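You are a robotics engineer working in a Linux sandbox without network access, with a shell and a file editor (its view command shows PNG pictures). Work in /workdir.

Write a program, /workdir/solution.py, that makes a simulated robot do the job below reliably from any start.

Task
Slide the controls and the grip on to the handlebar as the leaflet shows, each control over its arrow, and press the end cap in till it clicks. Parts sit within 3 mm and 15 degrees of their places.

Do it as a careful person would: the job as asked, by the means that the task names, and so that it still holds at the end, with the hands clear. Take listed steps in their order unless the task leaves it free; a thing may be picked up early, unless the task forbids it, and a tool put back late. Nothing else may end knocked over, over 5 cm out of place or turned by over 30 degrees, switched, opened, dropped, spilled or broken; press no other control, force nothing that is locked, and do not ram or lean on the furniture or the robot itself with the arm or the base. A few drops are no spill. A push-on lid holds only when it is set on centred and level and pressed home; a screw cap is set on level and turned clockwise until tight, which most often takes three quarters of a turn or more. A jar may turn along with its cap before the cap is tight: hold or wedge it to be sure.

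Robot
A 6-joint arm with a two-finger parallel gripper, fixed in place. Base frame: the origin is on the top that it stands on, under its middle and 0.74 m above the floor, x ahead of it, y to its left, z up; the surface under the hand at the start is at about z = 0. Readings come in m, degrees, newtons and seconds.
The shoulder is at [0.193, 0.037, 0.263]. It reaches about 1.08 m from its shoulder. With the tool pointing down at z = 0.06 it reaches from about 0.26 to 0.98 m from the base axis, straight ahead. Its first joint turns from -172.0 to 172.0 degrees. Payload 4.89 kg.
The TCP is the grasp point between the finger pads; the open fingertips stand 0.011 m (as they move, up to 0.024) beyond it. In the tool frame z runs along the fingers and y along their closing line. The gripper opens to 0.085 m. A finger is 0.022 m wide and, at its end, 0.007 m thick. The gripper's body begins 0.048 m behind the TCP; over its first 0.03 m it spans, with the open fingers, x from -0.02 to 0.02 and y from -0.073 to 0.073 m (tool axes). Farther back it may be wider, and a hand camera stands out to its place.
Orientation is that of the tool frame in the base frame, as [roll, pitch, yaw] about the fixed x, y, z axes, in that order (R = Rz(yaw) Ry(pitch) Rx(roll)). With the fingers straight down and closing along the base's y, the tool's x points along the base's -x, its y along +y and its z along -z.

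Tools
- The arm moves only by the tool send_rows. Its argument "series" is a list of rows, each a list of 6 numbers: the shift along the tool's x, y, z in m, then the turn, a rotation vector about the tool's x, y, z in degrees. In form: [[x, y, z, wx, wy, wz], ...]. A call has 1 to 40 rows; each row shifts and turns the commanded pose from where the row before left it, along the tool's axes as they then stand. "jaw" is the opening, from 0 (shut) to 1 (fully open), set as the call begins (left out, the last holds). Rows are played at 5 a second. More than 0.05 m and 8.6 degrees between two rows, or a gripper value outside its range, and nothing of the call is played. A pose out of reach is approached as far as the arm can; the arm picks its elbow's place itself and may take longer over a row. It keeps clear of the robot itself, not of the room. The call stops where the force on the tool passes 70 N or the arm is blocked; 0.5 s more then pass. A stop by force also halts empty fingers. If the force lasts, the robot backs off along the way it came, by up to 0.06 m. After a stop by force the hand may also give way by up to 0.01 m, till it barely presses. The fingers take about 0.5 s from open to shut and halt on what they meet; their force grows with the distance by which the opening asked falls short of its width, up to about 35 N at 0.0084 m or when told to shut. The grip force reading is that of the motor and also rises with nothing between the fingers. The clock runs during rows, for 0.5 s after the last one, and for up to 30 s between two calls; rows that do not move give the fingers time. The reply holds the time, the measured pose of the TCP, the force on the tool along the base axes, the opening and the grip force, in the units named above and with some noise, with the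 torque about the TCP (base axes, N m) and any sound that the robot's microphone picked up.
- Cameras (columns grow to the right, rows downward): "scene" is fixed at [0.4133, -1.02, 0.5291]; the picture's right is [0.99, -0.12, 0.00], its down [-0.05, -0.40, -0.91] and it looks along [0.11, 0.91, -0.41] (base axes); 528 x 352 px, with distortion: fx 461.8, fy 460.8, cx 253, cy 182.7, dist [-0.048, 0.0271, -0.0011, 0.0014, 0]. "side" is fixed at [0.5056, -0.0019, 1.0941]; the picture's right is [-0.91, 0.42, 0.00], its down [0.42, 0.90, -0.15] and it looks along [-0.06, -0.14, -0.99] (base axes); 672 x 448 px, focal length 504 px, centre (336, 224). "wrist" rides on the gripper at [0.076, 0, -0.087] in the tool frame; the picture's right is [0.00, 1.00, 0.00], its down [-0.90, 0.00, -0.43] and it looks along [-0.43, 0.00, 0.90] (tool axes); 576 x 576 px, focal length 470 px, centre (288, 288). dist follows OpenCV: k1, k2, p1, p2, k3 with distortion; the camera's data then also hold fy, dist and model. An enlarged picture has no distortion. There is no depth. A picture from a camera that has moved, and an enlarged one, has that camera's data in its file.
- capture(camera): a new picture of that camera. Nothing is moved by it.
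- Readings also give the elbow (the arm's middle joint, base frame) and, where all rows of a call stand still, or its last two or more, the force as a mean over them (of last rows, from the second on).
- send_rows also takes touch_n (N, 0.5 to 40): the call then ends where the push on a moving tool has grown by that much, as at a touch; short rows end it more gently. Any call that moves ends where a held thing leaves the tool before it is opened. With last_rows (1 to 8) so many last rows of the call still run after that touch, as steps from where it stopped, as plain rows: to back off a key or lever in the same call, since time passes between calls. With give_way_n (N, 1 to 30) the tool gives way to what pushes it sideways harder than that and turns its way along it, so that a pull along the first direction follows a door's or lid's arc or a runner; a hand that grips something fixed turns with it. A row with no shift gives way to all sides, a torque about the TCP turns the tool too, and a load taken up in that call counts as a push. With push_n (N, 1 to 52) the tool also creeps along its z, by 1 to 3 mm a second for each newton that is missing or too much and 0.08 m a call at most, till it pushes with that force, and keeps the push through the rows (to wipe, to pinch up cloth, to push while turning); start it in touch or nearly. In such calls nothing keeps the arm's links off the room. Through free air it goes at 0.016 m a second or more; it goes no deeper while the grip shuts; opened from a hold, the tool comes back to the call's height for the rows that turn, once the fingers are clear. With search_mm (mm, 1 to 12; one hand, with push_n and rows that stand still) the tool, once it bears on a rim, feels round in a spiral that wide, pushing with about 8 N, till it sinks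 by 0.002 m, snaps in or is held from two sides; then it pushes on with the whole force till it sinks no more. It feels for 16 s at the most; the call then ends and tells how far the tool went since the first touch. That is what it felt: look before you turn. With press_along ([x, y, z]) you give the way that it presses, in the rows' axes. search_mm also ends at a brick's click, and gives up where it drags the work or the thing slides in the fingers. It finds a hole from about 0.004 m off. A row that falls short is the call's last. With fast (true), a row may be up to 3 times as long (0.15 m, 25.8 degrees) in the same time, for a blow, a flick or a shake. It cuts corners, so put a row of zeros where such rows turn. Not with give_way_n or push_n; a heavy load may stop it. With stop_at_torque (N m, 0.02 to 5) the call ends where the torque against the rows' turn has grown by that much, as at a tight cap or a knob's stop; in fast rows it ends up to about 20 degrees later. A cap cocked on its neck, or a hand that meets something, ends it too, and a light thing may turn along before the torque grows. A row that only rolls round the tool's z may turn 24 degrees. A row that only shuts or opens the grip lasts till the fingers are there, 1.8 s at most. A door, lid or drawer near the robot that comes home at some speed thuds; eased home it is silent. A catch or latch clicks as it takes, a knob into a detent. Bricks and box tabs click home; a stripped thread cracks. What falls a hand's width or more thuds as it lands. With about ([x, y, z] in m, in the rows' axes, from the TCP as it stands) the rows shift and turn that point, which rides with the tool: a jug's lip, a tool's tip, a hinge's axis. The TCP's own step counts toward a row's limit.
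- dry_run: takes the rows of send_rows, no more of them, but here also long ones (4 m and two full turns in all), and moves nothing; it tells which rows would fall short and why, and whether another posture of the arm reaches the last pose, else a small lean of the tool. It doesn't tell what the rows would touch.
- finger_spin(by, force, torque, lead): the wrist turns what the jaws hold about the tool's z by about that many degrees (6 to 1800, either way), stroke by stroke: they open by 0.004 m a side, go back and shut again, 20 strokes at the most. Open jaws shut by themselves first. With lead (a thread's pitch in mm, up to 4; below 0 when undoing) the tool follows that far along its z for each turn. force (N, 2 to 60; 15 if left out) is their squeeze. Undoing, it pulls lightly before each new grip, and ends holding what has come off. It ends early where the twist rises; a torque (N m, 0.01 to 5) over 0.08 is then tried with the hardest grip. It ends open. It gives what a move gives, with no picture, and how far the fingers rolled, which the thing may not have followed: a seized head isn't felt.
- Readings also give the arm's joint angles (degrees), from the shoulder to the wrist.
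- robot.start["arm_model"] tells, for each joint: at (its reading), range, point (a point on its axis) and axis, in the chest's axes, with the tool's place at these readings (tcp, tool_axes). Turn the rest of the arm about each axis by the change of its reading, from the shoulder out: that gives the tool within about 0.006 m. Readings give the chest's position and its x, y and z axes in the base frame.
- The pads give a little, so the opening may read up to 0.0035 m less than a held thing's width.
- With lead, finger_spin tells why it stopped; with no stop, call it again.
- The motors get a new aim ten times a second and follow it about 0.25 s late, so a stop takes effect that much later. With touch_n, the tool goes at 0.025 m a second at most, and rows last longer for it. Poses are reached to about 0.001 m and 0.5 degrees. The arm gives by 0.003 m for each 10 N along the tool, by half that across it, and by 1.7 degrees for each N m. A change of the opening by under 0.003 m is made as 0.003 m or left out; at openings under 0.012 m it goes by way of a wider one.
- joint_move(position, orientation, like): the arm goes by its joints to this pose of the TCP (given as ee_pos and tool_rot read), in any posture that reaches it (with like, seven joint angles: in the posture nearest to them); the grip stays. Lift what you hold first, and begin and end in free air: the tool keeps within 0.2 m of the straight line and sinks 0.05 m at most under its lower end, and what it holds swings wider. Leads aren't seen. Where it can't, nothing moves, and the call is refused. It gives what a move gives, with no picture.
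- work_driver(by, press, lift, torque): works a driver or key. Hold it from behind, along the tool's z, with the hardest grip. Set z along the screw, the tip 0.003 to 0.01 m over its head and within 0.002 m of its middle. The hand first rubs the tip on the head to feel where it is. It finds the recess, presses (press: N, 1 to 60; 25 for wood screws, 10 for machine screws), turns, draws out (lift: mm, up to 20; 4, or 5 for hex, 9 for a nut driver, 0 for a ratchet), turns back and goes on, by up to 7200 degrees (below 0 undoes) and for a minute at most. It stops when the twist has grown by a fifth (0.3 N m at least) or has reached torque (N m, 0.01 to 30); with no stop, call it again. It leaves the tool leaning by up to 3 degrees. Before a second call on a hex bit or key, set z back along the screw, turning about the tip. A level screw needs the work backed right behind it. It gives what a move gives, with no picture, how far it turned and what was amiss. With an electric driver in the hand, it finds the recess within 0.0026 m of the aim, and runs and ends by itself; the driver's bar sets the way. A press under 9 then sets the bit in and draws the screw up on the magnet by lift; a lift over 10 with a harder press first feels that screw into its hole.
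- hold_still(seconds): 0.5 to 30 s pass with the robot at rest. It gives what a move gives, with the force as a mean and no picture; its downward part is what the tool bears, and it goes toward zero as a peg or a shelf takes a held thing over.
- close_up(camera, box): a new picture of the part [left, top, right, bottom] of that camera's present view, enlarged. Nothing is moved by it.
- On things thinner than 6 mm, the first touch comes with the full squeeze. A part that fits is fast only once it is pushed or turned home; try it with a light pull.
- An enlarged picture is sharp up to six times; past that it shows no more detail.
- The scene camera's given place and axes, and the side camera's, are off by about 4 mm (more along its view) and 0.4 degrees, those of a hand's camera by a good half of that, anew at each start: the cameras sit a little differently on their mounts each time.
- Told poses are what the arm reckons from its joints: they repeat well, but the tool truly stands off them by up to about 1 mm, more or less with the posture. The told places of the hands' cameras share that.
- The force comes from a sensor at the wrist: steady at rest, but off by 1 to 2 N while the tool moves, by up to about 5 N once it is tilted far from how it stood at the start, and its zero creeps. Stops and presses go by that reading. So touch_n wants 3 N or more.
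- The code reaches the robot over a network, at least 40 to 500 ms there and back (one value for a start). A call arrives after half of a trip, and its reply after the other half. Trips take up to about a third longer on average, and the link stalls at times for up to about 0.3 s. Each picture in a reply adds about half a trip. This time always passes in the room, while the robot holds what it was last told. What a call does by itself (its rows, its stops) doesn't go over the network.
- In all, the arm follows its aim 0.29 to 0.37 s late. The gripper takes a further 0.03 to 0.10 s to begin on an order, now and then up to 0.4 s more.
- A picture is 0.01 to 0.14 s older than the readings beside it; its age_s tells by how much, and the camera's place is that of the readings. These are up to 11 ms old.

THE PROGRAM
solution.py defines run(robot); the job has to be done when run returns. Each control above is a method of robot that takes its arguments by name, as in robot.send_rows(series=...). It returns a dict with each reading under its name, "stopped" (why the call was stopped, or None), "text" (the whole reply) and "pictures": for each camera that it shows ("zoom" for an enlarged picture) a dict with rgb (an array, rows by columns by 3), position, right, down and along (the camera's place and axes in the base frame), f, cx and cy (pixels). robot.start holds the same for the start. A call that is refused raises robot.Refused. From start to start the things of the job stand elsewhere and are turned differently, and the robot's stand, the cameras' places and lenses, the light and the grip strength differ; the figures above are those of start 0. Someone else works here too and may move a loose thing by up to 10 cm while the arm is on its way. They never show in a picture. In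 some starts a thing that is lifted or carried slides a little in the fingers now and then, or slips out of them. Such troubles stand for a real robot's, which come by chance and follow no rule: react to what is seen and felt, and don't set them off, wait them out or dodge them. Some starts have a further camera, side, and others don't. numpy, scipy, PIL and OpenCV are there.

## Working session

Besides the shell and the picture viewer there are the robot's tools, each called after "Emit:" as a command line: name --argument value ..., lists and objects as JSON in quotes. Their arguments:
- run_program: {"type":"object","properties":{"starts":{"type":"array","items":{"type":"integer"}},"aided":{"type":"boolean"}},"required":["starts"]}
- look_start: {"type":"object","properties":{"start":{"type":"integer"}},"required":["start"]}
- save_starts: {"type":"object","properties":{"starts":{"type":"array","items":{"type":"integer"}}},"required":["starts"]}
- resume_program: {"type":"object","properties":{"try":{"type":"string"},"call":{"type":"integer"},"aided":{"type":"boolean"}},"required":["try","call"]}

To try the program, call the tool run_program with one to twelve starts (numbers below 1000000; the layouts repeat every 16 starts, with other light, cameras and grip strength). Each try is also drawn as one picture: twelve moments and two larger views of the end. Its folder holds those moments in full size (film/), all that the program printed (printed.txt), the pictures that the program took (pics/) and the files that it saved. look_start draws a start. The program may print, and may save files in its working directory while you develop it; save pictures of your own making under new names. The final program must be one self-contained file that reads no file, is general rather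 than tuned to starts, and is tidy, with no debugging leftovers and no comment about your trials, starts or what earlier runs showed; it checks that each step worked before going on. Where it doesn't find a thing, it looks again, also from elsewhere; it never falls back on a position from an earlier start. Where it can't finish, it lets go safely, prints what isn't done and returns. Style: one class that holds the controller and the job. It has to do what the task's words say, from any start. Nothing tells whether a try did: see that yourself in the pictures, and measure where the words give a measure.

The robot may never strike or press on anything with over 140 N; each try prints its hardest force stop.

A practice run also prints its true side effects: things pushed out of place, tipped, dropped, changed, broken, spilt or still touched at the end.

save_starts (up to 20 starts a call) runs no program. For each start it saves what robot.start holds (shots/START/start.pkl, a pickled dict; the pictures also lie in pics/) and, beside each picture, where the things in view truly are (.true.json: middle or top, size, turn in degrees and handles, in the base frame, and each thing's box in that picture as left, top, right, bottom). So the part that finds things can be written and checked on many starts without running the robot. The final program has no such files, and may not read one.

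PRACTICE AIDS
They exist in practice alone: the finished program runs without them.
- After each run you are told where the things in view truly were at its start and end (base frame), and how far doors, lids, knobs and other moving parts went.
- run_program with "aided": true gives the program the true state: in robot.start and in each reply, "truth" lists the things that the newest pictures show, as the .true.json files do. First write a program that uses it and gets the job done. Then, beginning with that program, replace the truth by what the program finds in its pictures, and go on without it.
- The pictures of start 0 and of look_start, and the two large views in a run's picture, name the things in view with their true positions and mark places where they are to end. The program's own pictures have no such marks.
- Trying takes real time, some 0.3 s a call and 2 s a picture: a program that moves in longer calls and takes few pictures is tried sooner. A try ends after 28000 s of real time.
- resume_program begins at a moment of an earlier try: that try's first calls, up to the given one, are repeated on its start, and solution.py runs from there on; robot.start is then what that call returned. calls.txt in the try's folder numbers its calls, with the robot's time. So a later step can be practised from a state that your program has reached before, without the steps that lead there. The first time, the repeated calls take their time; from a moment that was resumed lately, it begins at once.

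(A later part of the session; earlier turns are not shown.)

```bash
cd /workdir && cat src/b_vision.py dev/debug.py dev/c2.py dev/ed.py dev/vis.py
```

```text
# ----------------------------------------------------------------------------------- vision

def make_view(picture, white=None, distance=0.5):
    """Sort a picture's pixels by colour.  distance is roughly how far off the things are."""
    rgb = cv2.GaussianBlur(picture["rgb"].astype(np.float32), (0, 0), 0.7)
    if white is None:
        white = np.percentile(rgb.reshape(-1, 3), 80, axis=0)
    rgb *= (np.mean(white) / white).astype(np.float32)
    hue, saturation, value = cv2.split(cv2.cvtColor(rgb, cv2.COLOR_RGB2HSV))
    small = cv2.resize(value, None, fx=1 / 8, fy=1 / 8, interpolation=cv2.INTER_AREA)
    span = int(0.05 * picture["f"] / distance / 8) | 1
    light = cv2.blur(cv2.morphologyEx(small, cv2.MORPH_CLOSE, np.ones((span, span))), (span, span))
    light = cv2.resize(np.maximum(light, 0.55 * np.percentile(small, 85)), value.shape[::-1])
    vivid = (saturation > 0.36) & (saturation * value > 0.1 * light)
    labels = np.select(
        [vivid & ((hue < 13) | (hue > 335)), vivid & (hue < 33), vivid & (hue < 65) & (saturation > 0.45),
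         vivid & (hue > 95) & (hue < 175), vivid & (hue > 190) & (hue < 250), value < 0.36 * light],
        [RED, BROWN, YELLOW, GREEN, BLUE, BLACK], PLAIN).astype(np.uint8)
    red, green, blue = cv2.split(rgb)
    warm = (red - blue) / (red + blue + 0.1 * light)
    ruddy = (red - green) / (red + green + 0.1 * light)
    signals = {BLACK: -np.minimum(value / light, 0.8) / 0.5, YELLOW: warm / 0.45, BROWN: warm / 0.3,
               BLUE: -warm / 0.45, RED: ruddy / 0.5, GREEN: -ruddy / 0.3}
    axes = np.c_[picture["right"], picture["down"], picture["along"]]
    return SimpleNamespace(
        pose=frame(picture["position"], axes), f=picture["f"], raw=picture["rgb"], labels=labels, signals=signals,
        centre=np.array([picture["cx"], picture["cy"]]) - 0.5, hidden=np.zeros_like(labels),
        behind=np.zeros_like(labels))


def project(view, points):
    """Pixels and depths of points of the base frame."""
    local = (np.asarray(points) - view.pose[:3, 3]) @ view.pose[:3, :3]
    depth = np.maximum(local[..., 2], 0.005)
    return view.centre + view.f * local[..., :2] / depth[..., None], depth


def on_level(view, pixel, height):
    """The point at this height that the pixel shows."""
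    ray = view.pose[:3, :3] @ np.r_[(pixel - view.centre) / view.f, 1]
    return view.pose[:3, 3] + ray * (height - view.pose[2, 3]) / min(ray[2], -0.05)


def sample(image, pixels, outside=0):
    grid = np.asarray(pixels, np.float32).reshape(len(pixels), -1, 2)
    blend = cv2.INTER_NEAREST if image.dtype == np.uint8 else cv2.INTER_LINEAR
    return cv2.remap(image, grid, None, blend, borderValue=outside).reshape(np.shape(pixels)[:-1] + image.shape[2:])


def draw(shape, pose, view, size=None):
    """The shape's colours as the view would show them, and each piece's outline as corner numbers."""
    canvas = np.zeros(size or view.labels.shape, np.uint8)
    pixels = project(view, apply(pose, shape.corners))[0].astype(np.float32)
    fine = np.round(pixels * 16).astype(np.int32)
    outlines = {}
    for k in np.argsort(-norm(apply(pose, shape.centres) - view.pose[:3, 3], axis=1)):
        first, last = shape.spans[k]
        outlines[k] = first + cv2.convexHull(pixels[first:last], returnPoints=False)[:, 0]
        cv2.fillConvexPoly(canvas, fine[outlines[k]], shape.colours[k], shift=4)
    return canvas, outlines


def grown(mask, pixels):
    width = 2 * max(1, int(round(pixels))) + 1
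    return cv2.dilate((mask > 0).astype(np.uint8), np.ones((width, width), np.uint8))


def edge_matches(shape, pose, view, reach):
    """Points of the shape's outline, their normals and the picture's edges within reach of them."""
    canvas, outlines = draw(shape, pose, view)
    pixels, depth = project(view, apply(pose, shape.corners))
    scale = view.f / np.median(depth)
    a = np.concatenate(list(outlines.values()))
    b = np.concatenate([np.roll(o, -1) for o in outlines.values()])
    colours = np.concatenate([np.full(len(o), shape.colours[k]) for k, o in outlines.items()])
    along = pixels[b] - pixels[a]
    length = norm(along, axis=1) + 1e-9
    marks = np.r_[0, np.cumsum(length)]
    spots = np.arange(0.5, marks[-1], max(2.0, 1.2 * MM * scale))
    side = np.searchsorted(marks, spots) - 1
    share = ((spots - marks[side]) / length[side])[:, None]
    points = shape.corners[a[side]] * (1 - share) + shape.corners[b[side]] * share
    normals = along[side][:, ::-1] * [1, -1] / length[side, None]
    at = project(view, apply(pose, points))[0]
    colours = colours[side]
    outside = sample(canvas, at + 2.2 * normals, GREY)
    keep = (outside != colours) & (outside != GREY) & (sample(canvas, at - normals) == colours)
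    keep &= (sample(view.hidden, at, 1) == 0) & (sample(view.behind, at + 2.2 * normals) != colours) & (colours != GREY)
    points, normals, at, colours = points[keep], normals[keep], at[keep], colours[keep]
    found, strength = at.copy(), np.zeros(len(at))
    pitch = max(1.0, reach * scale / 30)
    half = int(np.ceil(max(reach * scale / pitch, 2))) + 3
    offsets = np.arange(-half, half + 1) * pitch
    for colour in set(colours):
        rows = np.flatnonzero(colours == colour)
        lines = at[rows, None] + offsets[:, None] * normals[rows, None]
        profile = sample(view.signals[colour], lines, np.nan)
        drop = np.nan_to_num(profile[:, :-4] + profile[:, 1:-3] - profile[:, 3:-1] - profile[:, 4:]) / 2
        drop *= sample(view.hidden, lines[:, 2:-2], 1) == 0
        nearness = 1 - 0.5 * (offsets[2:-2] / offsets[-1]) ** 2
        peak = 1 + np.argmax((drop * nearness)[:, 1:-1], axis=1)
        before, top, after = (drop[np.arange(len(rows)), peak + k] for k in (-1, 0, 1))
        between = np.clip((after - before) / np.maximum(4 * top - 2 * before - 2 * after, 1e-6), -1, 1)
        found[rows] += (offsets[peak + 2] + between * pitch)[:, None] * normals[rows]
        strength[rows] = np.clip((top - 0.12) / 0.3, 0, 1)
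    return SimpleNamespace(points=points, normals=normals, found=found, strength=strength, scale=scale)


def refine(shape, pose, views, play, reaches=(6, 4, 2.5, 1.5, 1, 0.7), axes=np.eye(3), lens=False):
    """Fit the shape's outline to the views' edges.

    play is how far the pose may be off (mm and degrees, along the axes) and reaches how far
    each round looks (mm).  With lens, the camera's error on its mount is fitted too.  Gives the
    pose, the share of the outline that lies on an edge, and the camera's error.
    """
    play = np.r_[play, [2, 2, 2, 0.3, 0.3, 0.3] * lens] * np.tile([MM] * 3 + [1] * 3, 1 + lens)
    guess = np.zeros(len(play))
    pivot = frame(apply(pose, shape.middle), axes)

    def state(x):
        fix = twist(x[6:] * play[6:]) if lens else np.eye(4)
        return pivot @ twist(x[:6] * play[:6]) @ inv(pivot) @ pose, fix

    def gaps(x):
        placed, fix = state(x)
        return np.concatenate([
            np.sum(m.normals * (project(v, apply(v.pose @ inv(v.pose @ fix) @ placed, m.points))[0]
                                - m.found), axis=1) / m.scale for v, m in zip(views, matches)])

    for reach in np.array(reaches) * MM:
        placed, fix = state(guess)
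        matches = [edge_matches(shape, v.pose @ inv(v.pose @ fix) @ placed, v, reach) for v in views]
        strength = np.concatenate([m.strength for m in matches])
        if strength.sum() < 12:
            return pose, 0.0, np.eye(4)
        for _ in range(3):
            gap = gaps(guess)
            slope = np.array([gaps(guess + d) - gap for d in 0.01 * np.eye(len(play))]).T / 0.01
            weight = strength / (1 + (gap / (0.35 * reach)) ** 2) / (0.6 * reach) ** 2
            guess -= np.linalg.solve(slope.T * weight @ slope + np.eye(len(play)), slope.T * weight @ gap + guess)
    near = np.maximum(0.5 * MM, np.concatenate([np.full(len(m.points), 1 / m.scale) for m in matches]))
    placed, fix = state(guess)
    return placed, float(np.mean((strength > 0.2) & (np.abs(gaps(guess)) < near))), fix


def find_label(view):
    """The best match of the stand's coloured arrows in a view: its merit and the stand's pose."""
    cell = 2.5 * MM
    x, y = np.meshgrid(*[np.arange(-1.0, 1.0, cell)] * 2)
    labels = sample(view.labels, project(view, np.dstack([x, y, np.full_like(x, LABEL_TOP)]))[0])
    spots = {}
    for colour, weight in ((GREEN, 0.6), (BLUE, 0.3), (YELLOW, 0.3)):
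        mask = (labels == colour).astype(np.float32)
        spots[colour] = weight * np.maximum(cv2.blur(mask, (5, 5)) - 1.5 * cv2.blur(mask, (23, 23)), 0)
    best = (0.0, np.eye(4))
    for yaw in range(0, 360, 5):
        offsets = {c: np.round(turn(z=yaw + ARROWS[c])[:2, 0] * 31 * MM / cell).astype(int) for c in spots}
        merit = sum(np.roll(spots[c], -offsets[c], (1, 0)) for c in spots)
        at = np.unravel_index(np.argmax(merit), merit.shape)
        if merit[at] > best[0]:
            best = (float(merit[at]), frame((x[at], y[at], 0)) @ turn(z=yaw))
    return best


def agreement(canvas, labels, hidden):
    """How well a drawn shape covers pixels of its colours and no others, at each place in a window."""
    size = np.sqrt(np.count_nonzero(canvas))
    filled = cv2.morphologyEx(grown(canvas, 0), cv2.MORPH_CLOSE, np.ones((int(size * 0.7) | 1,) * 2),
                              borderType=cv2.BORDER_CONSTANT, borderValue=0)
    rim = (grown(canvas, 0.2 * size) > 0) & (filled == 0)
    bore = (filled > 0) & (grown(canvas, 0) == 0)
    total, merit = 0.0, 0.0
    for colour in set(np.unique(canvas)) - {PLAIN, GREY}:
        weight = 1.0 if colour == BLACK else 2.0
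        want = canvas == colour
        total += weight * want.sum()
        kernel = weight * (want - 0.8 * (rim | (bore & (colour != BLACK))) - 0.8 * ((canvas > 0) & ~want
                                                                                 & (colour != BLACK)))
        seen = np.where(hidden > 0, 0.3, labels == colour)
        merit = merit + cv2.matchTemplate(seen.astype(np.float32), kernel.astype(np.float32), cv2.TM_CCORR)
    return merit / max(total, 1)


def find_part(name, view, place, level, rests):
    """Try the part in these ways of lying near a place: (merit, rest, pose), best first."""
    shape, found = SHAPES[name], []
    pixel, depth = project(view, place)
    shrink = depth / view.f / (1.1 * MM)
    span, slack = int(shape.radius / MM) + 12, 28
    reach = np.arange(-span - slack, span + slack + 1) / shrink
    window = pixel + np.dstack(np.meshgrid(reach, reach))
    labels, hidden = sample(view.labels, window), sample(view.hidden, window, 1)
    small = SimpleNamespace(pose=view.pose, f=view.f * shrink, centre=(view.centre - pixel) * shrink + span)
    for up in rests:
        for yaw in range(0, 360, 360 if name in ROUND and not any(up[:2]) else 15):
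            pose = resting(shape, up, yaw, place, level)
            canvas = draw(shape, pose, small, (2 * span + 1,) * 2)[0]
            _, merit, _, at = cv2.minMaxLoc(agreement(canvas, labels, hidden))
            height = apply(pose, shape.middle)[2]
            slid = on_level(view, pixel + (np.array(at) - slack) / shrink, height) - on_level(view, pixel, height)
            found.append((merit, up, frame(slid) @ pose))
    return sorted(found, key=lambda match: -match[0])


def resting(shape, up, yaw, place, level):
    """The shape lying with its own direction up on top, its middle over the place."""
    pose = turn(z=yaw) @ swing(up, UP)
    middle = apply(pose, shape.middle)
    lowest = apply(pose, shape.corners)[:, 2].min()
    return frame((place[0] - middle[0], place[1] - middle[1], level - lowest)) @ pose


def showing(shape, pose, view):
    """The share of the shape that the view has in sight, and the share of that in the right colours."""
    in_sight = np.mean(sample(view.hidden, project(view, apply(pose, shape.skin[::5]))[0], 1) == 0)
    if in_sight < 0.1:
        return 0.0, 0.0
    canvas = draw(shape, pose, view)[0]
    open_to_view = (canvas != PLAIN) & (canvas != GREY) & (canvas != view.behind) & (view.hidden == 0)
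    return in_sight, np.sum(open_to_view & (canvas == view.labels)) / max(1, open_to_view.sum())


def blobs(view, colour):
    """Where patches of this colour lie, taken to be at about a part's height."""
    mask = ((view.labels == colour) & (view.hidden == 0)).astype(np.uint8)
    thickness = cv2.distanceTransform(cv2.morphologyEx(mask, cv2.MORPH_CLOSE, np.ones((3, 3))), cv2.DIST_L2, 3)
    scale = view.f / view.pose[2, 3]
    weight = cv2.GaussianBlur(grown(thickness > 1.8 * MM * scale, 0).astype(np.float32), (0, 0), 0.012 * scale)
    places = []
    while len(places) < 14:
        _, most, _, at = cv2.minMaxLoc(weight)
        if most < 0.08:
            break
        places.append(on_level(view, np.array(at), 0.02))
        cv2.circle(weight, at, int(0.045 * scale), 0, -1)
    return places


# ============================ development only ============================
import zlib, pickle, time, traceback, builtins
_FULL=[]; _OUT=[]
def print(*a):
    t=' '.join(map(str,a))
    with open('full.txt','a') as f: f.write(t+'\n')
    if not t.startswith((' ','STAND','LOCATE','PLAN','SEAT')): builtins.print(t[:(3000 if t.startswith('Trace') else 150)])
_N={'display':'clip-on display','bell':'bike bell','lever':'cut-out brake lever','throttle':'blue paddle throttle','collar':'grip collar','grip':'rubber grip','cap':'bar end cap'}
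def _show(T): return f"{np.round(T[:3,3]*1000,1).tolist()} yaw {heading(T[:3,0]):.1f} up {np.round(np.degrees(np.arcsin(np.clip(T[2,:2],-1,1))),1).tolist()} tilt {angle(T[:3,2],UP):.1f}"
def _r(x,n=1): return np.round(np.asarray(x,float),n).tolist()
class _Spy:
    def __init__(s,r): s.r=r; s.start=r.start; s.n=0; s.truth={}; s.Refused=r.Refused; s.see(r.start); s.last=None; s.t0=time.time()
    def see(s,o):
        for t in o.get('truth') or []: s.truth[t['name']]=t
    def __getattr__(s,k):
        f=getattr(s.r,k)
        def g(**kw):
            o=f(**kw); s.n+=1; s.see(o)
            if k=='send_rows':
                ex={a:(_r(b,2) if not isinstance(b,bool) else b) for a,b in kw.items() if a!='series'}
                extra=[l for l in o['text'].split('\n') if l.split(':')[0] not in o and not l.startswith(('chest','joints','hardest','truth','mean')) and l.strip()]
                print(f"    #{s.n} t{o['time']:.0f} n{len(kw['series'])} {ex or ''} p{_r(np.array(o['ee_pos'])*1000)} F{o['contact_force']} w{o['opening']*1000:.1f}",('STOP '+str(o['stopped']).replace('the force on the tool changed by as much as was asked','touch').replace('stopped in ','').split(';')[0][:70]) if o['stopped'] else '',('HEARD '+str(o['heard'])) if o.get('heard') else '',' | '.join(extra)[:200] if 'push_n' in kw else '')
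            elif o.get('pictures'): s.last=list(o['pictures'].values())[0]
            return o
        return g
_LOG=[]
class Debug(HandlebarFitter):
    def picture(s,*a,**k):
        v=super().picture(*a,**k); v.n=s.robot.n; v.args=dict(n=v.n,white=s.white,fix=s.lens_fix,skew=s.skew,lens=s.lens.copy(),tool=v.tool,opening=s.reply['opening'],dist=float(project(v,a[0])[1]) if a else s.tool[2,3]+.1); s.views.append(v)
        if len(s.views)>6: s.views[-7]=None
        return v
    def note(s,kind,name,pose,since,**k):
        _LOG.append(dict(kind=kind,name=name,pose=pose,views=[dict(v.args,hidden=np.packbits(v.hidden>0),behind=zlib.compress(v.behind.tobytes())) for v in s.views[since:]],kit=s.kit,stand=s.stand,loose=dict(s.loose),fitted=dict(s.fitted),**k))
    def true(s,name):
        t=s.robot.truth.get(_N[name])
        if not t: return ''
        a=np.radians(t['yaw']); c=np.array(t['centre'][:2])+{'display':7.5,'bell':18,'lever':24.5,'throttle':15.7}.get(name,0)*MM*np.array([-np.sin(a),np.cos(a)])
        return f"TRUE {_r(c*1000)} z{_r(np.array(t['foot_top_z'])*1000,0)} yaw {(t['yaw']+90)%360-180} tilt {t['tilt']}"
    def find_stand(s):
        s.views=[]
        try: super().find_stand()
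        finally:
            if s.stand is not None: s.note('stand','stand',s.stand,max(0,len(s.views)-4))
        print('STAND',_show(s.stand),'fix',_r(step_between(np.eye(4),s.lens_fix)*[1000,1000,1000,1,1,1],2),'skew',_r(s.skew[:3,3]*1000,2),'white',s.white,s.robot.truth.get('handlebar stand'))
    def spot_parts(s,v):
        old=dict(s.loose); t=time.time(); s.note('survey','',None,len(s.views)-1,merits=dict(s.merits),truth=dict(s.robot.truth)); super().spot_parts(v)
        for n in s.loose:
            if old.get(n) is not s.loose[n]: print('  SPOT',n,f'{s.merits[n]:.2f}',_show(s.loose[n]),s.true(n))
        for n in old:
            if n not in s.loose: print('  LOST',n)
        print('  spot time',round(time.time()-t,1),'pic',v.n)
    def best_fit(s,name,views,matches):
        t=time.time(); pose,share=super().best_fit(name,views,matches)
        print('LOCATE',name,f'merit {matches[0][0]:.2f} share {share:.2f}',_show(pose),s.true(name),f'({time.time()-t:.1f}s)'); s.note('locate',name,pose,len(s.views)-len(views),share=share); return pose,share
    def plan(s,name):
        t=time.time(); p,tg=super().plan(name)
        print('PLAN',name,f'cost {p.cost:.1f} lean {angle(p.tool[:3,2],-UP)*np.sign(p.tool[2,0]):.0f} az {heading(-(inv(p.hold))[:3,2]):.0f} w {p.width*1000:.1f} open {p.opening*1000:.0f}','q',_r(joints_for(p.tool),0),'RESTAGE' if tg else 'direct',f'({time.time()-t:.1f}s)'); return p,tg
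    def take(s,name,pick):
        k=len(s.views); _SH.clear()
        try: super().take(name,pick)
        finally:
            print('  TAKE share',_r(_SH,2),'shift',_r((s.tool@s.held.pose-pick.part)[:3,3]*1000) if s.held else '','w',s.reply['opening'])
            if len(s.views)>k: _LOG.append(dict(kind='near',name=name,pose=pick.part,views=[dict(s.views[k].args,hidden=np.packbits(s.views[k].hidden>0))]))
    def check_hold(s):
        old=s.held.pose; k=len(s.views); _SH.clear()
        try: super().check_hold()
        finally:
            d=step_between(old,s.held.pose)
            print('  HOLD',s.held.name,'change',_r(d*[1000,1000,1000,1,1,1]),'shares',_r(_SH,2),'in tool',_r(s.held.pose[:3,3]*1000),'axis',_r(np.degrees(np.arcsin(s.held.pose[1,2]))),_show(s.tool@s.held.pose),s.true(s.held.name))
            if len(s.views)>k: s.note('hold',s.held.name,s.views[k].tool@s.held.pose,k,before=s.views[k].tool@old)
    def sight_bar(s):
        old=s.stand; k=len(s.views); _SH.clear()
        try: super().sight_bar()
        finally: print('  BAR moved',_r((s.stand-old)[:2,3]*1000,2),'share',_r(max(_SH or [0]),2)); s.note('bar','bore',s.stand,k)
    def thread(s,m,u):
        print(f'  MOUNT cost {m.cost:.1f} drop {m.drop*1000:.0f} lean {angle(m.tool[:3,2],-UP):.0f} az {heading(-(inv(s.stand)@m.tool)[:3,2]):.0f} q',_r(joints_for(m.tool),0))
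        ok=super().thread(m,u); print('  THREAD',ok,_show(inv(s.stand)@s.tool@s.held.pose) if s.held else ''); return ok
    def inspect(s,name):
        k=len(s.views); _SH.clear(); t=time.time(); pose=super().inspect(name)
        print('SEAT',name,'shares',_r(_SH,2),_show(inv(s.seat(name))@pose) if pose is not None else None,s.true(name),f'({time.time()-t:.0f}s)'); s.note('seat',name,pose if pose is not None else s.seat(name),k); return pose
    def plan_turn(s,name,pose):
        t=time.time(); p=super().plan_turn(name,pose); print('TURN',name,f'w {p.width*1000:.0f} lean {angle(p.tool[:3,2],-UP):.0f}',_show(inv(s.seat(name))@p.end@p.hold),f'({time.time()-t:.0f}s)'); return p
    def fit(s,name):
        _LOG.append(dict(kind='fit',name=name,pose=None,views=[],n=s.robot.n,state=_state(s))); print('  FIT',name,'call',s.robot.n,'t',s.reply['time']); pickle.dump(_LOG,open('log.pkl','wb')); super().fit(name)
def _state(s): return pickle.loads(pickle.dumps({k:v for k,v in s.__dict__.items() if k not in('robot','views','reply')}))
_RE=RuntimeError; _D=[]
class RuntimeError(_RE):
    def __init__(s,m):
        super().__init__(m)
        if _D: _LOG.append(dict(kind='error',name=m[:14].replace(' ','_'),pose=None,views=[],state=pickle.loads(pickle.dumps({k:v for k,v in _D[0].__dict__.items() if k not in('robot','views','reply')}))))
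_SH=[]; _refine=refine
def refine(*a,**k):
    out=_refine(*a,**k); _SH.append(out[1]); return out
def run(robot):
    d=Debug(_Spy(robot)); _D.append(d); t=time.time(); c=time.process_time()
    try: d.run()
    except Exception: print(traceback.format_exc())
    finally:
        pickle.dump(_LOG,open('log.pkl','wb')); print('END real',round(time.time()-t),'cpu',round(time.process_time()-c),'calls',d.robot.n,'pictures',len(d.views),'sim',d.reply['time'])
def _run(s):
    global GRIP_JAW
    s.find_stand(); s.survey()
    for GRIP_JAW in (0.027,0.028,0.029,0.030):
        print('JAW',GRIP_JAW)
        s.locate('grip'); p,_=s.plan('grip'); s.pick_up('grip',p); print('w',s.reply['opening'],'force',s.reply['gripper_force'])
        m=s.plan_mount('grip',s.held.pose,s.held.width); s.travel(s.beside(m.over)); s.sight_bar(); s.check_hold(); m=s.plan_mount('grip',s.held.pose,s.held.width,yaws=[m.yaw])
        s.slide(m.over); u=s.feel(); ok=s.thread(m,u); print('thread',ok); s.check_hold()
        if ok: s.slide(raised(s.asked,-0.02),0.002,touch_n=5); s.check_hold(); print('depth',s.true('grip'))
        s.slide(m.over,0.005); s.check_hold(); s.put_down()
Debug.run=_run
import re
def sub(f,a,b):
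    p='/workdir/src/'+f; s=open(p).read()
    assert s.count(a)==1,(f,s.count(a),a[:60]); open(p,'w').write(s.replace(a,b))
def between(f,a,b,new):
    p='/workdir/src/'+f; s=open(p).read()
    assert s.count(a)==1,(f,s.count(a),a); i=s.index(a); j=s.index(b,i+1) if b else len(s)
    open(p,'w').write(s[:i]+new+s[j:])
def method(f,name,new):
    """replace a def (function or method) by name"""
    p='/workdir/src/'+f; s=open(p).read()
    m=re.search(r'^( *)def '+name+r'\(',s,re.M); ind=m.group(1)
    e=re.search(r'\n+(?='+(ind+r'(def |# ----|@)|' if ind else '')+r'[^\s])',s[m.end():]); j=m.end()+e.start() if e else len(s.rstrip())
    open(p,'w').write(s[:m.start()]+new.strip('\n')+s[j:])
import zlib,sys,json,glob,pickle,time; sys.path.insert(0,'/workdir/dev')
from util import load
from PIL import Image
_src=''.join(open(f).read() for f in sorted(glob.glob('/workdir/src/[a-y]_*.py'))); open('/tmp/all.py','w').write(_src); exec(compile(_src,'/tmp/all.py','exec'))
PAL=np.array([[200,200,200],[0,0,0],[255,220,0],[140,80,30],[255,0,0],[0,80,255],[0,200,0],[120,120,120]],np.uint8)
NAMES={'display':'clip-on display','bell':'bike bell','lever':'cut-out brake lever','throttle':'blue paddle throttle','collar':'grip collar','grip':'rubber grip','cap':'bar end cap'}
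OFF={'display':7.5,'bell':18,'lever':24.5,'throttle':15.7}
def true_pose(n,t):
    a=np.radians(t['yaw']); c=np.array(t['centre'][:2])+OFF.get(n,0)*MM*np.array([-np.sin(a),np.cos(a)])
    return frame([*c,t['foot_top_z'][0]])@turn(z=t['yaw']-90)
def overlay(shape,pose,v,reach=1.5e-3):
    im=(255*np.clip(v.raw/ max(1,np.percentile(v.raw,97))*0.9,0,1)**0.6).astype(np.uint8).copy()
    im[v.hidden>0]=im[v.hidden>0]//2+np.array([60,0,60],np.uint8)
    m=edge_matches(shape,pose,v,reach)
    if len(m.points):
      at=project(v,apply(pose,m.points))[0]
      for p,q,s in zip(at,m.found,m.strength):
        if s>0.2: cv2.line(im,tuple(np.round(p*16).astype(int).tolist()),tuple(np.round((p+(q-p)*5)*16).astype(int).tolist()),(255,255,0),1,cv2.LINE_AA,4)
        cv2.circle(im,tuple(np.round(p*16).astype(int).tolist()),20,(0,255,0) if s>0.2 else (255,0,255),-1,cv2.LINE_AA,4)
    return im
def sheet(ims,cols,size,out='/workdir/pics/a.png'):
    ims=[cv2.resize(i,(size,size),interpolation=cv2.INTER_AREA) for i in ims]
    ims+=[np.zeros_like(ims[0])]*(-len(ims)%cols)
    Image.fromarray(np.vstack([np.hstack(ims[k:k+cols]) for k in range(0,len(ims),cols)])).save(out)
def show(T): return f"{np.round(T[:3,3]*1000,1)} yaw {heading(T[:3,0]):.1f} up {np.round(np.degrees(np.arcsin(T[2,:2])),1)} tilt {angle(T[:3,2],UP):.1f}"
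def run_dir(k):
    return k if '/' in str(k) else glob.glob(f'/workdir/runs/{int(k):03d}_*')[0]
def log_of(k):
    d=run_dir(k); L=pickle.load(open(d+'/log.pkl','rb'))
    files=sorted(f for f in glob.glob(d+'/pics/*.png') if not f.split('/')[-1].startswith('000_'))
    return d,L,files
def view_of(files,a):
    best=None
    for f in files:
        if f not in _J: _J[f]=json.load(open(f[:-4]+'.json'))
        j=_J[f]; T=a.get('skew',np.eye(4))@frame(j['position'],np.c_[j['right'],j['down'],j['along']])@a['fix']
        e=np.abs(T-a['tool']@a['lens']).max()+1e-7*abs(int(f.split('/')[-1][:3])-a['n'])
        if best is None or e<best[0]: best=(e,f)
    p=load(best[1]); v=make_view(p,a['white'],a['dist']); v.told=v.pose.copy(); v.pose=a.get('skew',np.eye(4))@v.pose@a['fix']; v.tool=a['tool']; v.file=best[1]
    v.hidden=np.unpackbits(a['hidden'])[:v.labels.size].reshape(v.labels.shape)
    if 'behind' in a: v.behind=np.frombuffer(zlib.decompress(a['behind']),np.uint8).reshape(v.labels.shape).copy()
    return v
_J={}
def shape_of(n): return {'stand':LABEL,'bore':BORE}.get(n) or SHAPES[n]
def state_of(e,start=0):
    class R: pass
    r=R(); r.start=pickle.load(open(f'/workdir/shots/{start}/start.pkl','rb')); h=HandlebarFitter(r)
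    if 'state' in e: h.__dict__.update(e['state']); return h
    h.kit,h.stand,h.loose,h.fitted=e['kit'],e['stand'],dict(e['loose']),dict(e['fitted']); h.merits={n:.7 for n in h.loose}
    h.tool=h.asked=e['views'][0]['tool']; h.joints=joints_for(h.tool); h.lens=e['views'][0]['lens']; return h
def why(h,joints,opening,things,load=None):
    if joints is None: return 'unreachable'
    tool,balls=arm_at(joints); hand=hand_at(round(opening,3)); local=apply(inv(tool),things.points); g=box_gaps(local,hand.boxes)-things.room
    return dict(hand_room=h.room_gaps(apply(tool,hand.points)).min(),arm_room=np.min(h.room_gaps(balls[:,:3])-balls[:,3]),arm_things=np.min(things.tree.query(balls[:,:3])[0]-balls[:,3]),hand_things=g.min(),at=np.round(local[g.argmin()]*1000).tolist(),self=np.min(box_gaps(apply(inv(tool),balls[:13,:3]),hand.boxes)-balls[:13,3]))
def mm(d): return {k:(round(v*1000,1) if isinstance(v,float) else v) for k,v in d.items()} if isinstance(d,dict) else d
```

```bash
cd /workdir && ls runs | tail -8; for d in runs/023*; do echo == $d; cut -c1-220 $d/full.txt | tail -70; done
```

```text
019_start6
019_start7
020_start0
020_start3
021_start0
022_start0
023_start0
023_start3
== runs/023_start0
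    #136 t219 n15  p[602.5, -159.8, 334.6] F[-0.8, 0.4, -0.3] w30.4   
  BAR moved [0.02, -0.21] share 1.0
  HOLD grip change [0.0, 0.0, -0.0, -0.0, 0.0, -0.0] shares [0.84] in tool [0.0, -0.6, 88.3] axis -0.0 [601.8, -159.6, 246.3] yaw -44.5 up [-0.1, 0.1] tilt 0.2 TRUE [602.0, -159.0] z[244.0, 334.0] yaw 22.0 tilt 0
    #139 t220 n2  p[562.2, -160.5, 334.5] F[-0.3, 0.2, -0.3] w30.4   
    #140 t222 n3  p[562.6, -160.4, 334.4] F[-0.1, 0.1, -0.2] w30.4   
  MOUNT cost 0.0 drop 0 lean 0 az 2 q [-32.0, 11.0, 112.0, 123.0, 90.0, 12.0]
    #141 t223 n3  p[562.8, -160.4, 318.8] F[-0.4, -0.4, -0.6] w30.4   
    #142 t226 n18 {'touch_n': 3.5} p[562.9, -160.7, 314.1] F[-0.3, 0.1, 0.4] w30.4 STOP row 12: touch  
    #143 t228 n13 {'touch_n': 3.5} p[562.2, -160.6, 314.0] F[-0.3, 0.0, -0.6] w30.4 STOP row 7: touch  
    #144 t229 n1  p[564.4, -159.5, 318.3] F[-0.7, 0.3, -0.9] w30.4   
    #145 t231 n18 {'touch_n': 3.5} p[564.9, -159.4, 315.0] F[-0.7, 0.5, -0.8] w30.4 STOP row 11: touch  
    #146 t233 n14 {'touch_n': 3.5} p[565.2, -159.4, 314.0] F[-0.5, 0.3, -0.9] w30.4 STOP row 7: touch  
    #147 t235 n13 {'touch_n': 3.5} p[565.3, -159.3, 313.4] F[-0.8, 0.1, -0.6] w30.4 STOP row 7: touch  
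    #148 t238 n12 {'touch_n': 3.5} p[564.3, -159.8, 311.2] F[-0.5, 0.4, -0.6] w30.4 STOP row 9: touch  
    #149 t240 n9 {'touch_n': 3.5} p[564.4, -160.2, 310.7] F[-0.9, 0.3, 0.4] w30.4 STOP row 7: touch  
    #150 t241 n2  p[561.0, -159.6, 318.6] F[-0.8, 0.4, -0.5] w30.4   
    #151 t244 n18 {'touch_n': 3.5} p[561.2, -159.8, 312.2] F[-0.7, -0.1, -0.9] w30.4 STOP row 14: touch  
    #152 t246 n10 {'touch_n': 3.5} p[560.4, -160.0, 311.7] F[-0.7, 0.5, 0.1] w30.4 STOP row 7: touch  
    #153 t248 n9 {'touch_n': 3.5} p[560.2, -160.1, 310.7] F[-0.9, 0.5, 0.2] w30.4 STOP row 7: touch  
    #154 t250 n8 {'touch_n': 3.5} p[559.9, -160.0, 310.3] F[-0.8, 0.2, -0.4] w30.4 STOP row 7: touch  
    #155 t252 n7 {'touch_n': 3.5} p[558.9, -160.0, 309.9] F[-0.8, 0.0, -0.5] w30.4 STOP row 6: touch  
    #156 t253 n2  p[563.2, -158.4, 319.2] F[-0.9, -0.1, -1.3] w30.4   
    #157 t258 n18 {'touch_n': 3.5} p[563.4, -158.8, 308.0] F[-0.8, -0.6, 0.4] w30.4 STOP row 18: touch  
  THREAD True [0.2, 1.0, 219.7] yaw 0.2 up [0.5, -0.2] tilt 0.5
thread True
  HOLD grip change [-1.3, -0.8, 6.9, -0.7, 0.6, 0.0] shares [0.62, 0.6, 0.93] in tool [1.3, -1.3, 81.3] axis 0.7 [561.5, -159.2, 226.7] yaw -44.5 up [-0.2, -0.9] tilt 0.9 TRUE [563.0, -158.0] z[224.0, 315.0] yaw 23.0 til
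    #159 t261 n10 {'touch_n': 5.0} p[562.6, -158.5, 288.2] F[-1.1, -0.8, -0.4] w32.0   
  HOLD grip change [1.2, -0.1, 4.4, -0.1, -1.2, -0.0] shares [0.95] in tool [0.1, -1.4, 77.0] axis 0.8 [561.5, -159.4, 211.2] yaw -44.5 up [0.8, -0.8] tilt 1.2 TRUE [562.0, -158.0] z[208.0, 299.0] yaw 22.0 tilt 1
depth TRUE [562.0, -158.0] z[208.0, 299.0] yaw 22.0 tilt 1
    #161 t264 n10  p[563.1, -159.6, 334.1] F[-0.6, 0.2, -1.3] w32.0   
  HOLD grip change [-0.4, 0.1, 0.8, 0.1, -0.1, -0.0] shares [0.96] in tool [0.5, -1.3, 76.2] axis 0.7 [561.4, -159.4, 257.9] yaw -45.0 up [0.4, -0.5] tilt 0.7 TRUE [563.0, -159.0] z[255.0, 345.0] yaw 22.0 tilt 1
    #163 t268 n15  p[409.4, -358.5, 125.4] F[-0.6, -0.1, -0.8] w32.0   
    #164 t269 n4  p[409.2, -359.2, 87.4] F[-0.5, 0.4, -0.6] w32.0   
    #165 t272 n13 {'touch_n': 3.5} p[409.8, -359.2, 79.4] F[-0.3, -0.1, 0.2] w32.0 STOP row 11: touch  
    #166 t273 n4 {'jaw': 0.5} p[409.8, -359.2, 79.3] F[-0.3, 0.2, 0.1] w42.9   
    #167 t275 n7  p[409.2, -359.6, 140.4] F[-0.4, 0.0, -0.7] w42.9   
JAW 0.03
    #168 t277 n6  p[403.4, -357.2, 236.1] F[-0.4, 0.5, -0.3] w42.9   
    #169 t279 n4 {'jaw': 1.0} p[402.9, -357.1, 236.2] F[-0.3, 0.3, -0.2] w85.1   
  spot time 0.0 pic 170
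    #172 t281 n6  p[312.2, -358.0, 187.0] F[-0.4, -0.7, -0.3] w85.1   
    #174 t285 n12  p[410.2, -454.5, 186.8] F[0.0, 0.1, -0.7] w85.1   
LOCATE grip merit 0.74 share 0.92 [409.3, -357.8, 0.4] yaw -5.0 up [0.0, -0.0] tilt 0.0 TRUE [409.0, -357.0] z[0.0, 90.0] yaw 22.0 tilt 0 (0.1s)
PLAN grip cost -20.0 lean -0 az 137 w 32.6 open 49 q [-61.0, 22.0, 123.0, 146.0, 90.0, -56.0] direct (0.2s)
    #176 t287 n4 {'jaw': 0.57} p[410.1, -454.6, 186.8] F[0.1, 0.1, -0.7] w48.5   
    #177 t290 n15  p[409.3, -357.4, 149.6] F[-0.8, -0.1, -0.1] w48.5   
    #179 t292 n2  p[409.2, -357.5, 126.0] F[-0.1, 0.0, -0.2] w48.5   
    #180 t294 n9 {'touch_n': 6.0} p[409.5, -357.6, 89.0] F[-0.2, -0.4, -0.2] w48.5   
    #181 t296 n4 {'jaw': 0.35} p[409.5, -357.6, 89.3] F[-0.2, -0.3, 0.6] w31.4   
  TAKE share [0.98] shift [-0.4, -0.5, 0.2] w 0.0314
    #182 t298 n5  p[409.2, -357.2, 139.6] F[-0.2, 0.0, -1.2] w20.5 STOP row 5: the held thing left the tool  
  HOLD grip change [0.0, -0.0, 0.0, 0.0, -0.0, -0.0] shares [] in tool [0.3, -0.8, 88.7] axis 0.1 [408.7, -358.1, 50.9] yaw -5.0 up [0.0, -0.2] tilt 0.2 TRUE [409.0, -357.0] z[0.0, 90.0] yaw 20.0 tilt 0
Traceback (most recent call last):
  File "solution.py", line 1632, in run
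    try: d.run()
         ~~~~~^^
  File "solution.py", line 1641, in _run
    s.locate('grip'); p,_=s.plan('grip'); s.pick_up('grip',p); print('w',s.reply['opening'],'force',s.reply['gripper_force'])
                                          ~~~~~~~~~^^^^^^^^^^
  File "solution.py", line 1306, in pick_up
    self.check_hold()
    ~~~~~~~~~~~~~~~^^
  File "solution.py", line 1602, in check_hold
    try: super().check_hold()
         ~~~~~~~~~~~~~~~~~~^^
  File "solution.py", line 1079, in check_hold
    raise RuntimeError("it isn't in the fingers as it should be")
<run_path>.RuntimeError: it isn't in the fingers as it should be

END real 402 cpu 8 calls 182 pictures 43 sim 297.7
== runs/023_start3
    #28 t48 n5  p[373.2, -726.7, 148.4] F[0.2, -0.1, -0.9] w28.9   
  HOLD grip change [-0.7, 0.2, 0.9, -0.0, -0.2, -0.0] shares [0.97] in tool [-0.3, -0.8, 88.2] axis 0.2 [373.0, -727.2, 60.2] yaw -3.2 up [0.1, -0.0] tilt 0.1 TRUE [374.0, -727.0] z[59.0, 149.0] yaw -129.0 tilt 0
w 0.0289 force 6.0
    #30 t51 n11  p[375.6, -460.0, 334.4] F[0.2, -0.7, -0.7] w28.9   
  BAR moved [-0.44, -0.0] share 1.0
  HOLD grip change [0.0, -0.0, 0.0, 0.0, 0.0, 0.0] shares [0.9] in tool [-0.4, -0.8, 88.2] axis 0.2 [375.0, -459.7, 246.2] yaw -59.9 up [-0.2, 0.1] tilt 0.2 TRUE [376.0, -460.0] z[245.0, 335.0] yaw 175.0 tilt 0
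    #33 t53 n3  p[334.4, -460.0, 334.2] F[0.3, -0.6, -0.3] w28.9   
    #34 t54 n3  p[334.5, -460.1, 334.1] F[0.3, 0.1, -0.3] w28.9   
  MOUNT cost 0.0 drop 0 lean 0 az 3 q [-74.0, 12.0, 110.0, 122.0, 90.0, -14.0]
    #35 t56 n3  p[334.5, -460.0, 318.5] F[0.0, -0.3, 0.0] w28.9   
    #36 t58 n18 {'touch_n': 3.5} p[334.8, -460.2, 314.0] F[0.9, -0.4, 1.0] w28.9 STOP row 11: touch  
    #37 t60 n13 {'touch_n': 3.5} p[334.6, -460.2, 313.9] F[0.2, -0.5, 0.7] w28.9 STOP row 6: touch  
    #38 t61 n1  p[336.6, -459.7, 319.1] F[-0.2, -0.1, -0.5] w28.9   
    #39 t64 n18 {'touch_n': 3.5} p[337.0, -459.7, 315.4] F[-0.2, -0.3, 0.9] w28.9 STOP row 10: touch  
    #40 t66 n15 {'touch_n': 3.5} p[336.0, -460.1, 315.3] F[0.0, -0.3, 1.1] w28.9 STOP row 7: touch  
    #41 t67 n1  p[333.0, -460.3, 318.7] F[-0.1, -0.4, -0.7] w28.9   
    #42 t70 n18 {'touch_n': 3.5} p[333.3, -460.2, 315.1] F[0.4, -0.7, 0.3] w28.9 STOP row 10: touch  
    #43 t71 n14 {'touch_n': 3.5} p[333.2, -460.2, 315.2] F[-0.2, -0.5, 0.5] w28.9 STOP row 6: touch  
    #44 t73 n14 {'touch_n': 3.5} p[333.0, -461.4, 315.1] F[-0.2, -0.5, 0.7] w28.9 STOP row 7: touch  
    #45 t75 n14 {'touch_n': 3.5} p[332.2, -460.8, 315.3] F[0.3, -0.4, 0.5] w28.9 STOP row 6: touch  
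    #46 t76 n1  p[334.7, -458.5, 318.2] F[0.0, -0.5, -1.4] w28.9   
    #47 t79 n18 {'touch_n': 3.5} p[334.8, -458.4, 315.6] F[0.3, -0.2, 0.3] w28.9 STOP row 10: touch  
    #48 t81 n15 {'touch_n': 3.5} p[334.8, -458.3, 315.6] F[0.3, -0.4, 0.5] w28.9 STOP row 6: touch  
    #49 t82 n1  p[334.8, -462.0, 318.8] F[-0.2, 0.1, -0.5] w28.9   
    #50 t85 n18 {'touch_n': 3.5} p[335.1, -462.3, 313.9] F[0.3, 0.1, 0.4] w28.9 STOP row 12: touch  
    #51 t86 n12 {'touch_n': 3.5} p[335.3, -462.3, 313.8] F[0.3, -0.3, 1.1] w28.9 STOP row 7: touch  
  THREAD False [2.4, 0.7, 225.6] yaw 30.0 up [0.2, 0.1] tilt 0.2
thread False
  HOLD grip change [-2.4, 0.8, 0.6, 0.7, 1.9, -0.0] shares [0.83] in tool [2.0, 0.0, 87.6] axis -0.5 [334.5, -460.0, 226.2] yaw -59.8 up [-1.7, 0.8] tilt 1.9 TRUE [336.0, -462.0] z[224.0, 315.0] yaw 175.0 tilt 2
    #53 t88 n5  p[334.7, -460.1, 334.3] F[-0.5, -0.4, -0.8] w28.9   
  HOLD grip change [0.0, -0.0, -0.1, -0.0, 0.0, -0.0] shares [0.85] in tool [2.0, -0.0, 87.7] axis -0.5 [333.2, -457.8, 246.6] yaw -59.8 up [-2.0, 0.4] tilt 2.0 TRUE [335.0, -460.0] z[245.0, 336.0] yaw 175.0 tilt 2
    #55 t92 n14  p[114.6, -520.3, 139.0] F[-0.1, -0.2, -0.2] w28.9   
    #56 t94 n4  p[114.6, -520.4, 100.1] F[0.1, -0.1, -0.2] w28.9   
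    #57 t98 n13 {'touch_n': 3.5} p[114.7, -520.7, 89.1] F[0.2, -0.7, 0.8] w28.9 STOP row 13: touch  
    #58 t99 n4 {'jaw': 0.5} p[114.7, -520.7, 89.1] F[0.5, -0.6, 0.2] w42.5   
    #59 t102 n7  p[114.0, -519.6, 149.7] F[-0.3, -0.3, -0.2] w42.5   
JAW 0.028
    #60 t104 n6  p[113.4, -520.4, 233.4] F[0.0, -0.1, -1.5] w42.5   
    #61 t105 n4 {'jaw': 1.0} p[113.4, -520.4, 233.3] F[-0.2, 0.3, -1.4] w85.0   
  spot time 0.0 pic 62
    #64 t109 n11  p[138.4, -433.7, 186.7] F[-0.4, -1.1, -0.2] w85.0   
    #66 t113 n13  p[202.8, -547.8, 186.0] F[-0.5, 0.4, -1.0] w85.0   
LOCATE grip merit 0.71 share 0.93 [114.4, -521.9, 0.1] yaw 3.4 up [0.0, 0.0] tilt 0.0 TRUE [115.0, -522.0] z[0.0, 90.0] yaw 175.0 tilt 0 (0.0s)
PLAN grip cost -20.0 lean -0 az 32 w 32.6 open 49 q [-99.0, 25.0, 119.0, 144.0, 90.0, -102.0] direct (0.3s)
    #68 t115 n4 {'jaw': 0.57} p[202.8, -547.9, 185.9] F[-0.7, 0.6, -1.4] w48.4   
    #69 t121 n27  p[114.1, -521.8, 149.2] F[-0.2, 0.0, 0.4] w48.4   
    #71 t123 n2  p[114.1, -521.9, 125.8] F[-0.4, -0.3, 0.1] w48.4   
    #72 t125 n9 {'touch_n': 6.0} p[113.9, -522.5, 89.6] F[0.3, 0.0, 0.1] w48.4   
    #73 t127 n4 {'jaw': 0.33} p[113.9, -522.3, 89.3] F[-0.3, 0.1, 1.9] w29.6 STOP row 4: the held thing left the tool  
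  TAKE share [0.99] shift [-0.4, -0.5, 0.2] w 0.0296
    #74 t128 n6  p[114.0, -522.1, 112.0] F[0.0, 0.2, -1.0] w28.5 STOP row 3: the held thing left the tool  
  HOLD grip change [-0.0, 0.0, 0.0, 0.0, 0.0, -0.0] shares [] in tool [-0.4, -0.2, 89.0] axis 0.1 [114.1, -522.3, 23.0] yaw 3.4 up [-0.1, -0.1] tilt 0.2 TRUE [115.0, -522.0] z[9.0, 99.0] yaw 175.0 tilt 0
Traceback (most recent call last):
  File "solution.py", line 1632, in run
    try: d.run()
         ~~~~~^^
  File "solution.py", line 1641, in _run
    s.locate('grip'); p,_=s.plan('grip'); s.pick_up('grip',p); print('w',s.reply['opening'],'force',s.reply['gripper_force'])
                                          ~~~~~~~~~^^^^^^^^^^
  File "solution.py", line 1306, in pick_up
    self.check_hold()
    ~~~~~~~~~~~~~~~^^
  File "solution.py", line 1602, in check_hold
    try: super().check_hold()
         ~~~~~~~~~~~~~~~~~~^^
  File "solution.py", line 1079, in check_hold
    raise RuntimeError("it isn't in the fingers as it should be")
<run_path>.RuntimeError: it isn't in the fingers as it should be

END real 146 cpu 6 calls 74 pictures 22 sim 128.3
```

```bash
cd /workdir && cat dev/x.sh dev/x5.py; sed -n 24,36p runs/020_start0/calls.txt | cut -c1-200; grep -h STAND runs/023*/full.txt | cut -c1-500; sed -n 30,75p runs/023_start0/full.txt | cut -c1-200
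```

```text
#!/bin/bash
cd /workdir; cat src/a_geom.py src/c_arm.py dev/xbase.py $1 > solution.py
def run(robot):
    x=X(robot)
    def peck(px,py,n=4):
        x.by(np.array([px,py,320])-x.cmd[:3,3]*1000,2,tag='above')
        x.by((0,0,-12),17,touch_n=n,tag='  peck')
        ok=not x.o['stopped']
        if ok: x.truth('rubber')
        return ok
    for jaw in (None,28,30.5):
        if jaw: x.rows([[0]*6]*4,jaw=jaw/85,tag='JAW'); print(x.o['gripper_force'])
        for p in ((561.5,-158.4),(560.7,-158.4),(561.5,-157.6),(562.2,-158.6)):
            if peck(*p): 
                x.by((0,0,-30),10,touch_n=5); x.by((0,0,-30),10,touch_n=5); x.truth('rubber'); x.rows([[0]*6]*5,jaw=.5); x.truth('rubber'); return
        x.truth('rubber')
        x.by((0,0,5),1)
24 38.0 s close_up
25 39.2 s send_rows
26 41.6 s send_rows
27 43.3 s send_rows
28 44.9 s send_rows
29 45.0 s close_up
30 48.2 s send_rows
31 48.3 s close_up
32 48.4 s close_up
33 49.8 s send_rows
34 51.0 s send_rows
35 52.3 s send_rows
36 54.8 s send_rows
STAND [563.0, -160.1, 0.0] yaw -44.7 up [0.0, 0.0] tilt 0.0 fix [0.91, 1.66, 0.53, 0.02, 0.01, -0.15] skew [1.4, 0.44, -0.03] white [157.  150.5 135.5] {'name': 'handlebar stand', 'centre': [0.562, -0.159, 0.118], 'size': [0.146, 0.146, 0.217], 'yaw': -45.0, 'tilt': 0, 'foot_top_z': [0.009, 0.226]}
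STAND [334.8, -460.1, 0.0] yaw -89.8 up [0.0, 0.0] tilt 0.0 fix [-0.25, -0.48, -3.2, -0.01, -0.09, -0.11] skew [0.62, -1.72, -0.6] white [149.5 147.5 136.5] {'name': 'handlebar stand', 'centre': [0.335, -0.46, 0.118], 'size': [0.146, 0.146, 0.217], 'yaw': -90.0, 'tilt': 0, 'foot_top_z': [0.009, 0.226]}
  TAKE share [0.97] shift [-0.7, -0.2, 0.2] w 0.029
    #28 t44 n6  p[828.2, -302.4, 149.1] F[-0.2, -0.1, -1.0] w29.0   
  HOLD grip change [-0.3, -0.5, 1.7, -0.0, -0.4, 0.0] shares [0.89] in tool [0.9, -0.5, 88.3] axis -0.1 [827.3, -303.2, 60.8] yaw 2.4 up [0.3, -0.1] tilt 0.3 TRUE [828.0, -302.0] z[58.0, 148.0] yaw 14
w 0.029 force 5.1
    #30 t48 n12  p[604.6, -160.0, 333.7] F[0.3, -0.3, -0.5] w29.0   
  BAR moved [-1.13, 0.03] share 1.0
  HOLD grip change [0.5, -0.2, -3.2, -0.2, -0.3, 0.0] shares [0.83] in tool [0.4, -0.7, 91.5] axis 0.1 [603.5, -159.6, 242.2] yaw -44.8 up [0.2, 0.0] tilt 0.2 TRUE [604.0, -159.0] z[240.0, 330.0] yaw 
    #33 t49 n3  p[564.1, -160.5, 338.0] F[0.0, 0.3, -0.6] w29.0   
    #34 t51 n3  p[563.5, -160.4, 336.9] F[0.1, 0.5, -0.4] w29.0   
  MOUNT cost 0.0 drop 0 lean 1 az -6 q [-32.0, 11.0, 111.0, 122.0, 90.0, 12.0]
    #35 t52 n3  p[563.8, -160.6, 321.9] F[0.1, 0.3, -0.4] w29.0   
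    #36 t54 n18 {'touch_n': 3.5} p[563.7, -160.8, 318.2] F[0.1, 0.5, 0.5] w29.0 STOP row 10: touch  
    #37 t56 n14 {'touch_n': 3.5} p[563.7, -160.9, 318.2] F[-0.1, -0.2, 0.6] w29.0 STOP row 6: touch  
    #38 t58 n14 {'touch_n': 3.5} p[563.9, -161.7, 318.1] F[-0.5, 0.3, 0.5] w29.0 STOP row 6: touch  
    #39 t60 n14 {'touch_n': 3.5} p[563.3, -161.6, 318.0] F[0.1, 0.6, 0.7] w29.0 STOP row 6: touch  
    #40 t61 n1  p[564.4, -160.7, 321.8] F[-0.3, -0.1, -0.7] w29.0   
    #41 t64 n18 {'touch_n': 3.5} p[564.4, -160.9, 317.8] F[0.2, 0.0, 0.2] w29.0 STOP row 10: touch  
    #42 t65 n13 {'touch_n': 3.5} p[564.8, -160.5, 317.9] F[-0.6, 0.0, 0.8] w29.0 STOP row 5: touch  
    #43 t67 n14 {'touch_n': 3.5} p[564.3, -161.2, 317.7] F[0.7, 0.4, 0.1] w29.0 STOP row 6: touch  
    #44 t69 n13 {'touch_n': 3.5} p[565.0, -161.2, 317.8] F[0.0, -0.1, 0.3] w29.0 STOP row 6: touch  
    #45 t70 n1  p[561.3, -160.7, 321.6] F[-0.1, 0.0, -1.0] w29.0   
    #46 t72 n18 {'touch_n': 3.5} p[561.6, -160.9, 319.3] F[-0.4, 0.0, -0.5] w29.0 STOP row 6: touch  
    #47 t73 n16 {'touch_n': 3.5} p[561.3, -160.9, 319.4] F[-0.5, -0.1, 0.0] w29.0 STOP row 6: touch  
    #48 t75 n16 {'touch_n': 3.5} p[560.3, -160.8, 319.5] F[-0.5, -0.3, 0.1] w29.0 STOP row 4: touch  
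    #49 t77 n16 {'touch_n': 3.5} p[559.7, -161.7, 319.2] F[-0.4, 0.0, 0.3] w29.0 STOP row 7: touch  
    #50 t78 n15 {'touch_n': 3.5} p[559.2, -161.5, 319.2] F[-0.1, 0.0, 0.3] w29.0 STOP row 5: touch  
    #51 t79 n1  p[563.8, -158.8, 322.1] F[-0.5, 0.2, -0.7] w29.0   
    #52 t81 n18 {'touch_n': 3.5} p[563.7, -159.0, 319.2] F[-0.8, 0.0, 0.6] w29.0 STOP row 7: touch  
    #53 t83 n15 {'touch_n': 3.5} p[562.7, -159.4, 317.6] F[-0.7, 0.1, 0.3] w29.0 STOP row 8: touch  
    #54 t85 n13 {'touch_n': 3.5} p[562.8, -159.5, 317.7] F[-0.4, 0.0, 0.5] w29.0 STOP row 6: touch  
    #55 t87 n13 {'touch_n': 3.5} p[562.0, -159.5, 317.7] F[-0.6, 0.0, 0.0] w29.0 STOP row 6: touch  
    #56 t88 n13 {'touch_n': 3.5} p[561.1, -160.2, 317.3] F[-0.2, 0.7, 0.7] w29.0 STOP row 6: touch  
    #57 t90 n1  p[563.1, -162.6, 322.3] F[-0.2, 0.4, -0.6] w29.0   
    #58 t92 n18 {'touch_n': 3.5} p[563.2, -162.5, 318.4] F[-0.7, 0.2, 0.0] w29.0 STOP row 10: touch  
    #59 t94 n14 {'touch_n': 3.5} p[562.5, -162.6, 318.2] F[-0.4, 0.3, 0.0] w29.0 STOP row 6: touch  
  THREAD False [0.5, -1.9, 226.7] yaw 0.0 up [-0.2, 0.0] tilt 0.2
thread False
  HOLD grip change [-0.1, 0.8, 1.3, 0.6, -0.1, 0.0] shares [0.88] in tool [0.5, 0.1, 90.2] axis -0.6 [561.4, -161.1, 228.0] yaw -44.7 up [-0.1, 0.7] tilt 0.7 TRUE [562.0, -161.0] z[226.0, 316.0] yaw 9
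    #61 t96 n4  p[563.6, -160.5, 337.1] F[-0.1, 0.5, -0.9] w29.0   
  HOLD grip change [0.1, -0.0, -0.1, -0.0, 0.0, -0.0] shares [0.88] in tool [0.5, 0.1, 90.4] axis -0.6 [562.7, -159.2, 246.7] yaw -44.7 up [-0.0, 0.7] tilt 0.7 TRUE [563.0, -159.0] z[244.0, 335.0] yaw
    #63 t99 n14  p[410.3, -360.1, 141.2] F[-0.1, 0.2, -0.5] w29.0   
    #64 t101 n4  p[410.4, -360.4, 103.0] F[-0.7, 0.4, -0.5] w29.0   
    #65 t104 n13 {'touch_n': 3.5} p[410.3, -360.8, 92.4] F[-0.1, 0.2, 0.3] w29.0 STOP row 13: touch  
    #66 t106 n4 {'jaw': 0.5} p[410.3, -360.8, 92.3] F[-0.3, 0.1, 0.3] w42.9   
    #67 t108 n7  p[411.0, -359.8, 153.3] F[-0.4, -0.2, -0.4] w42.9   
JAW 0.028
```

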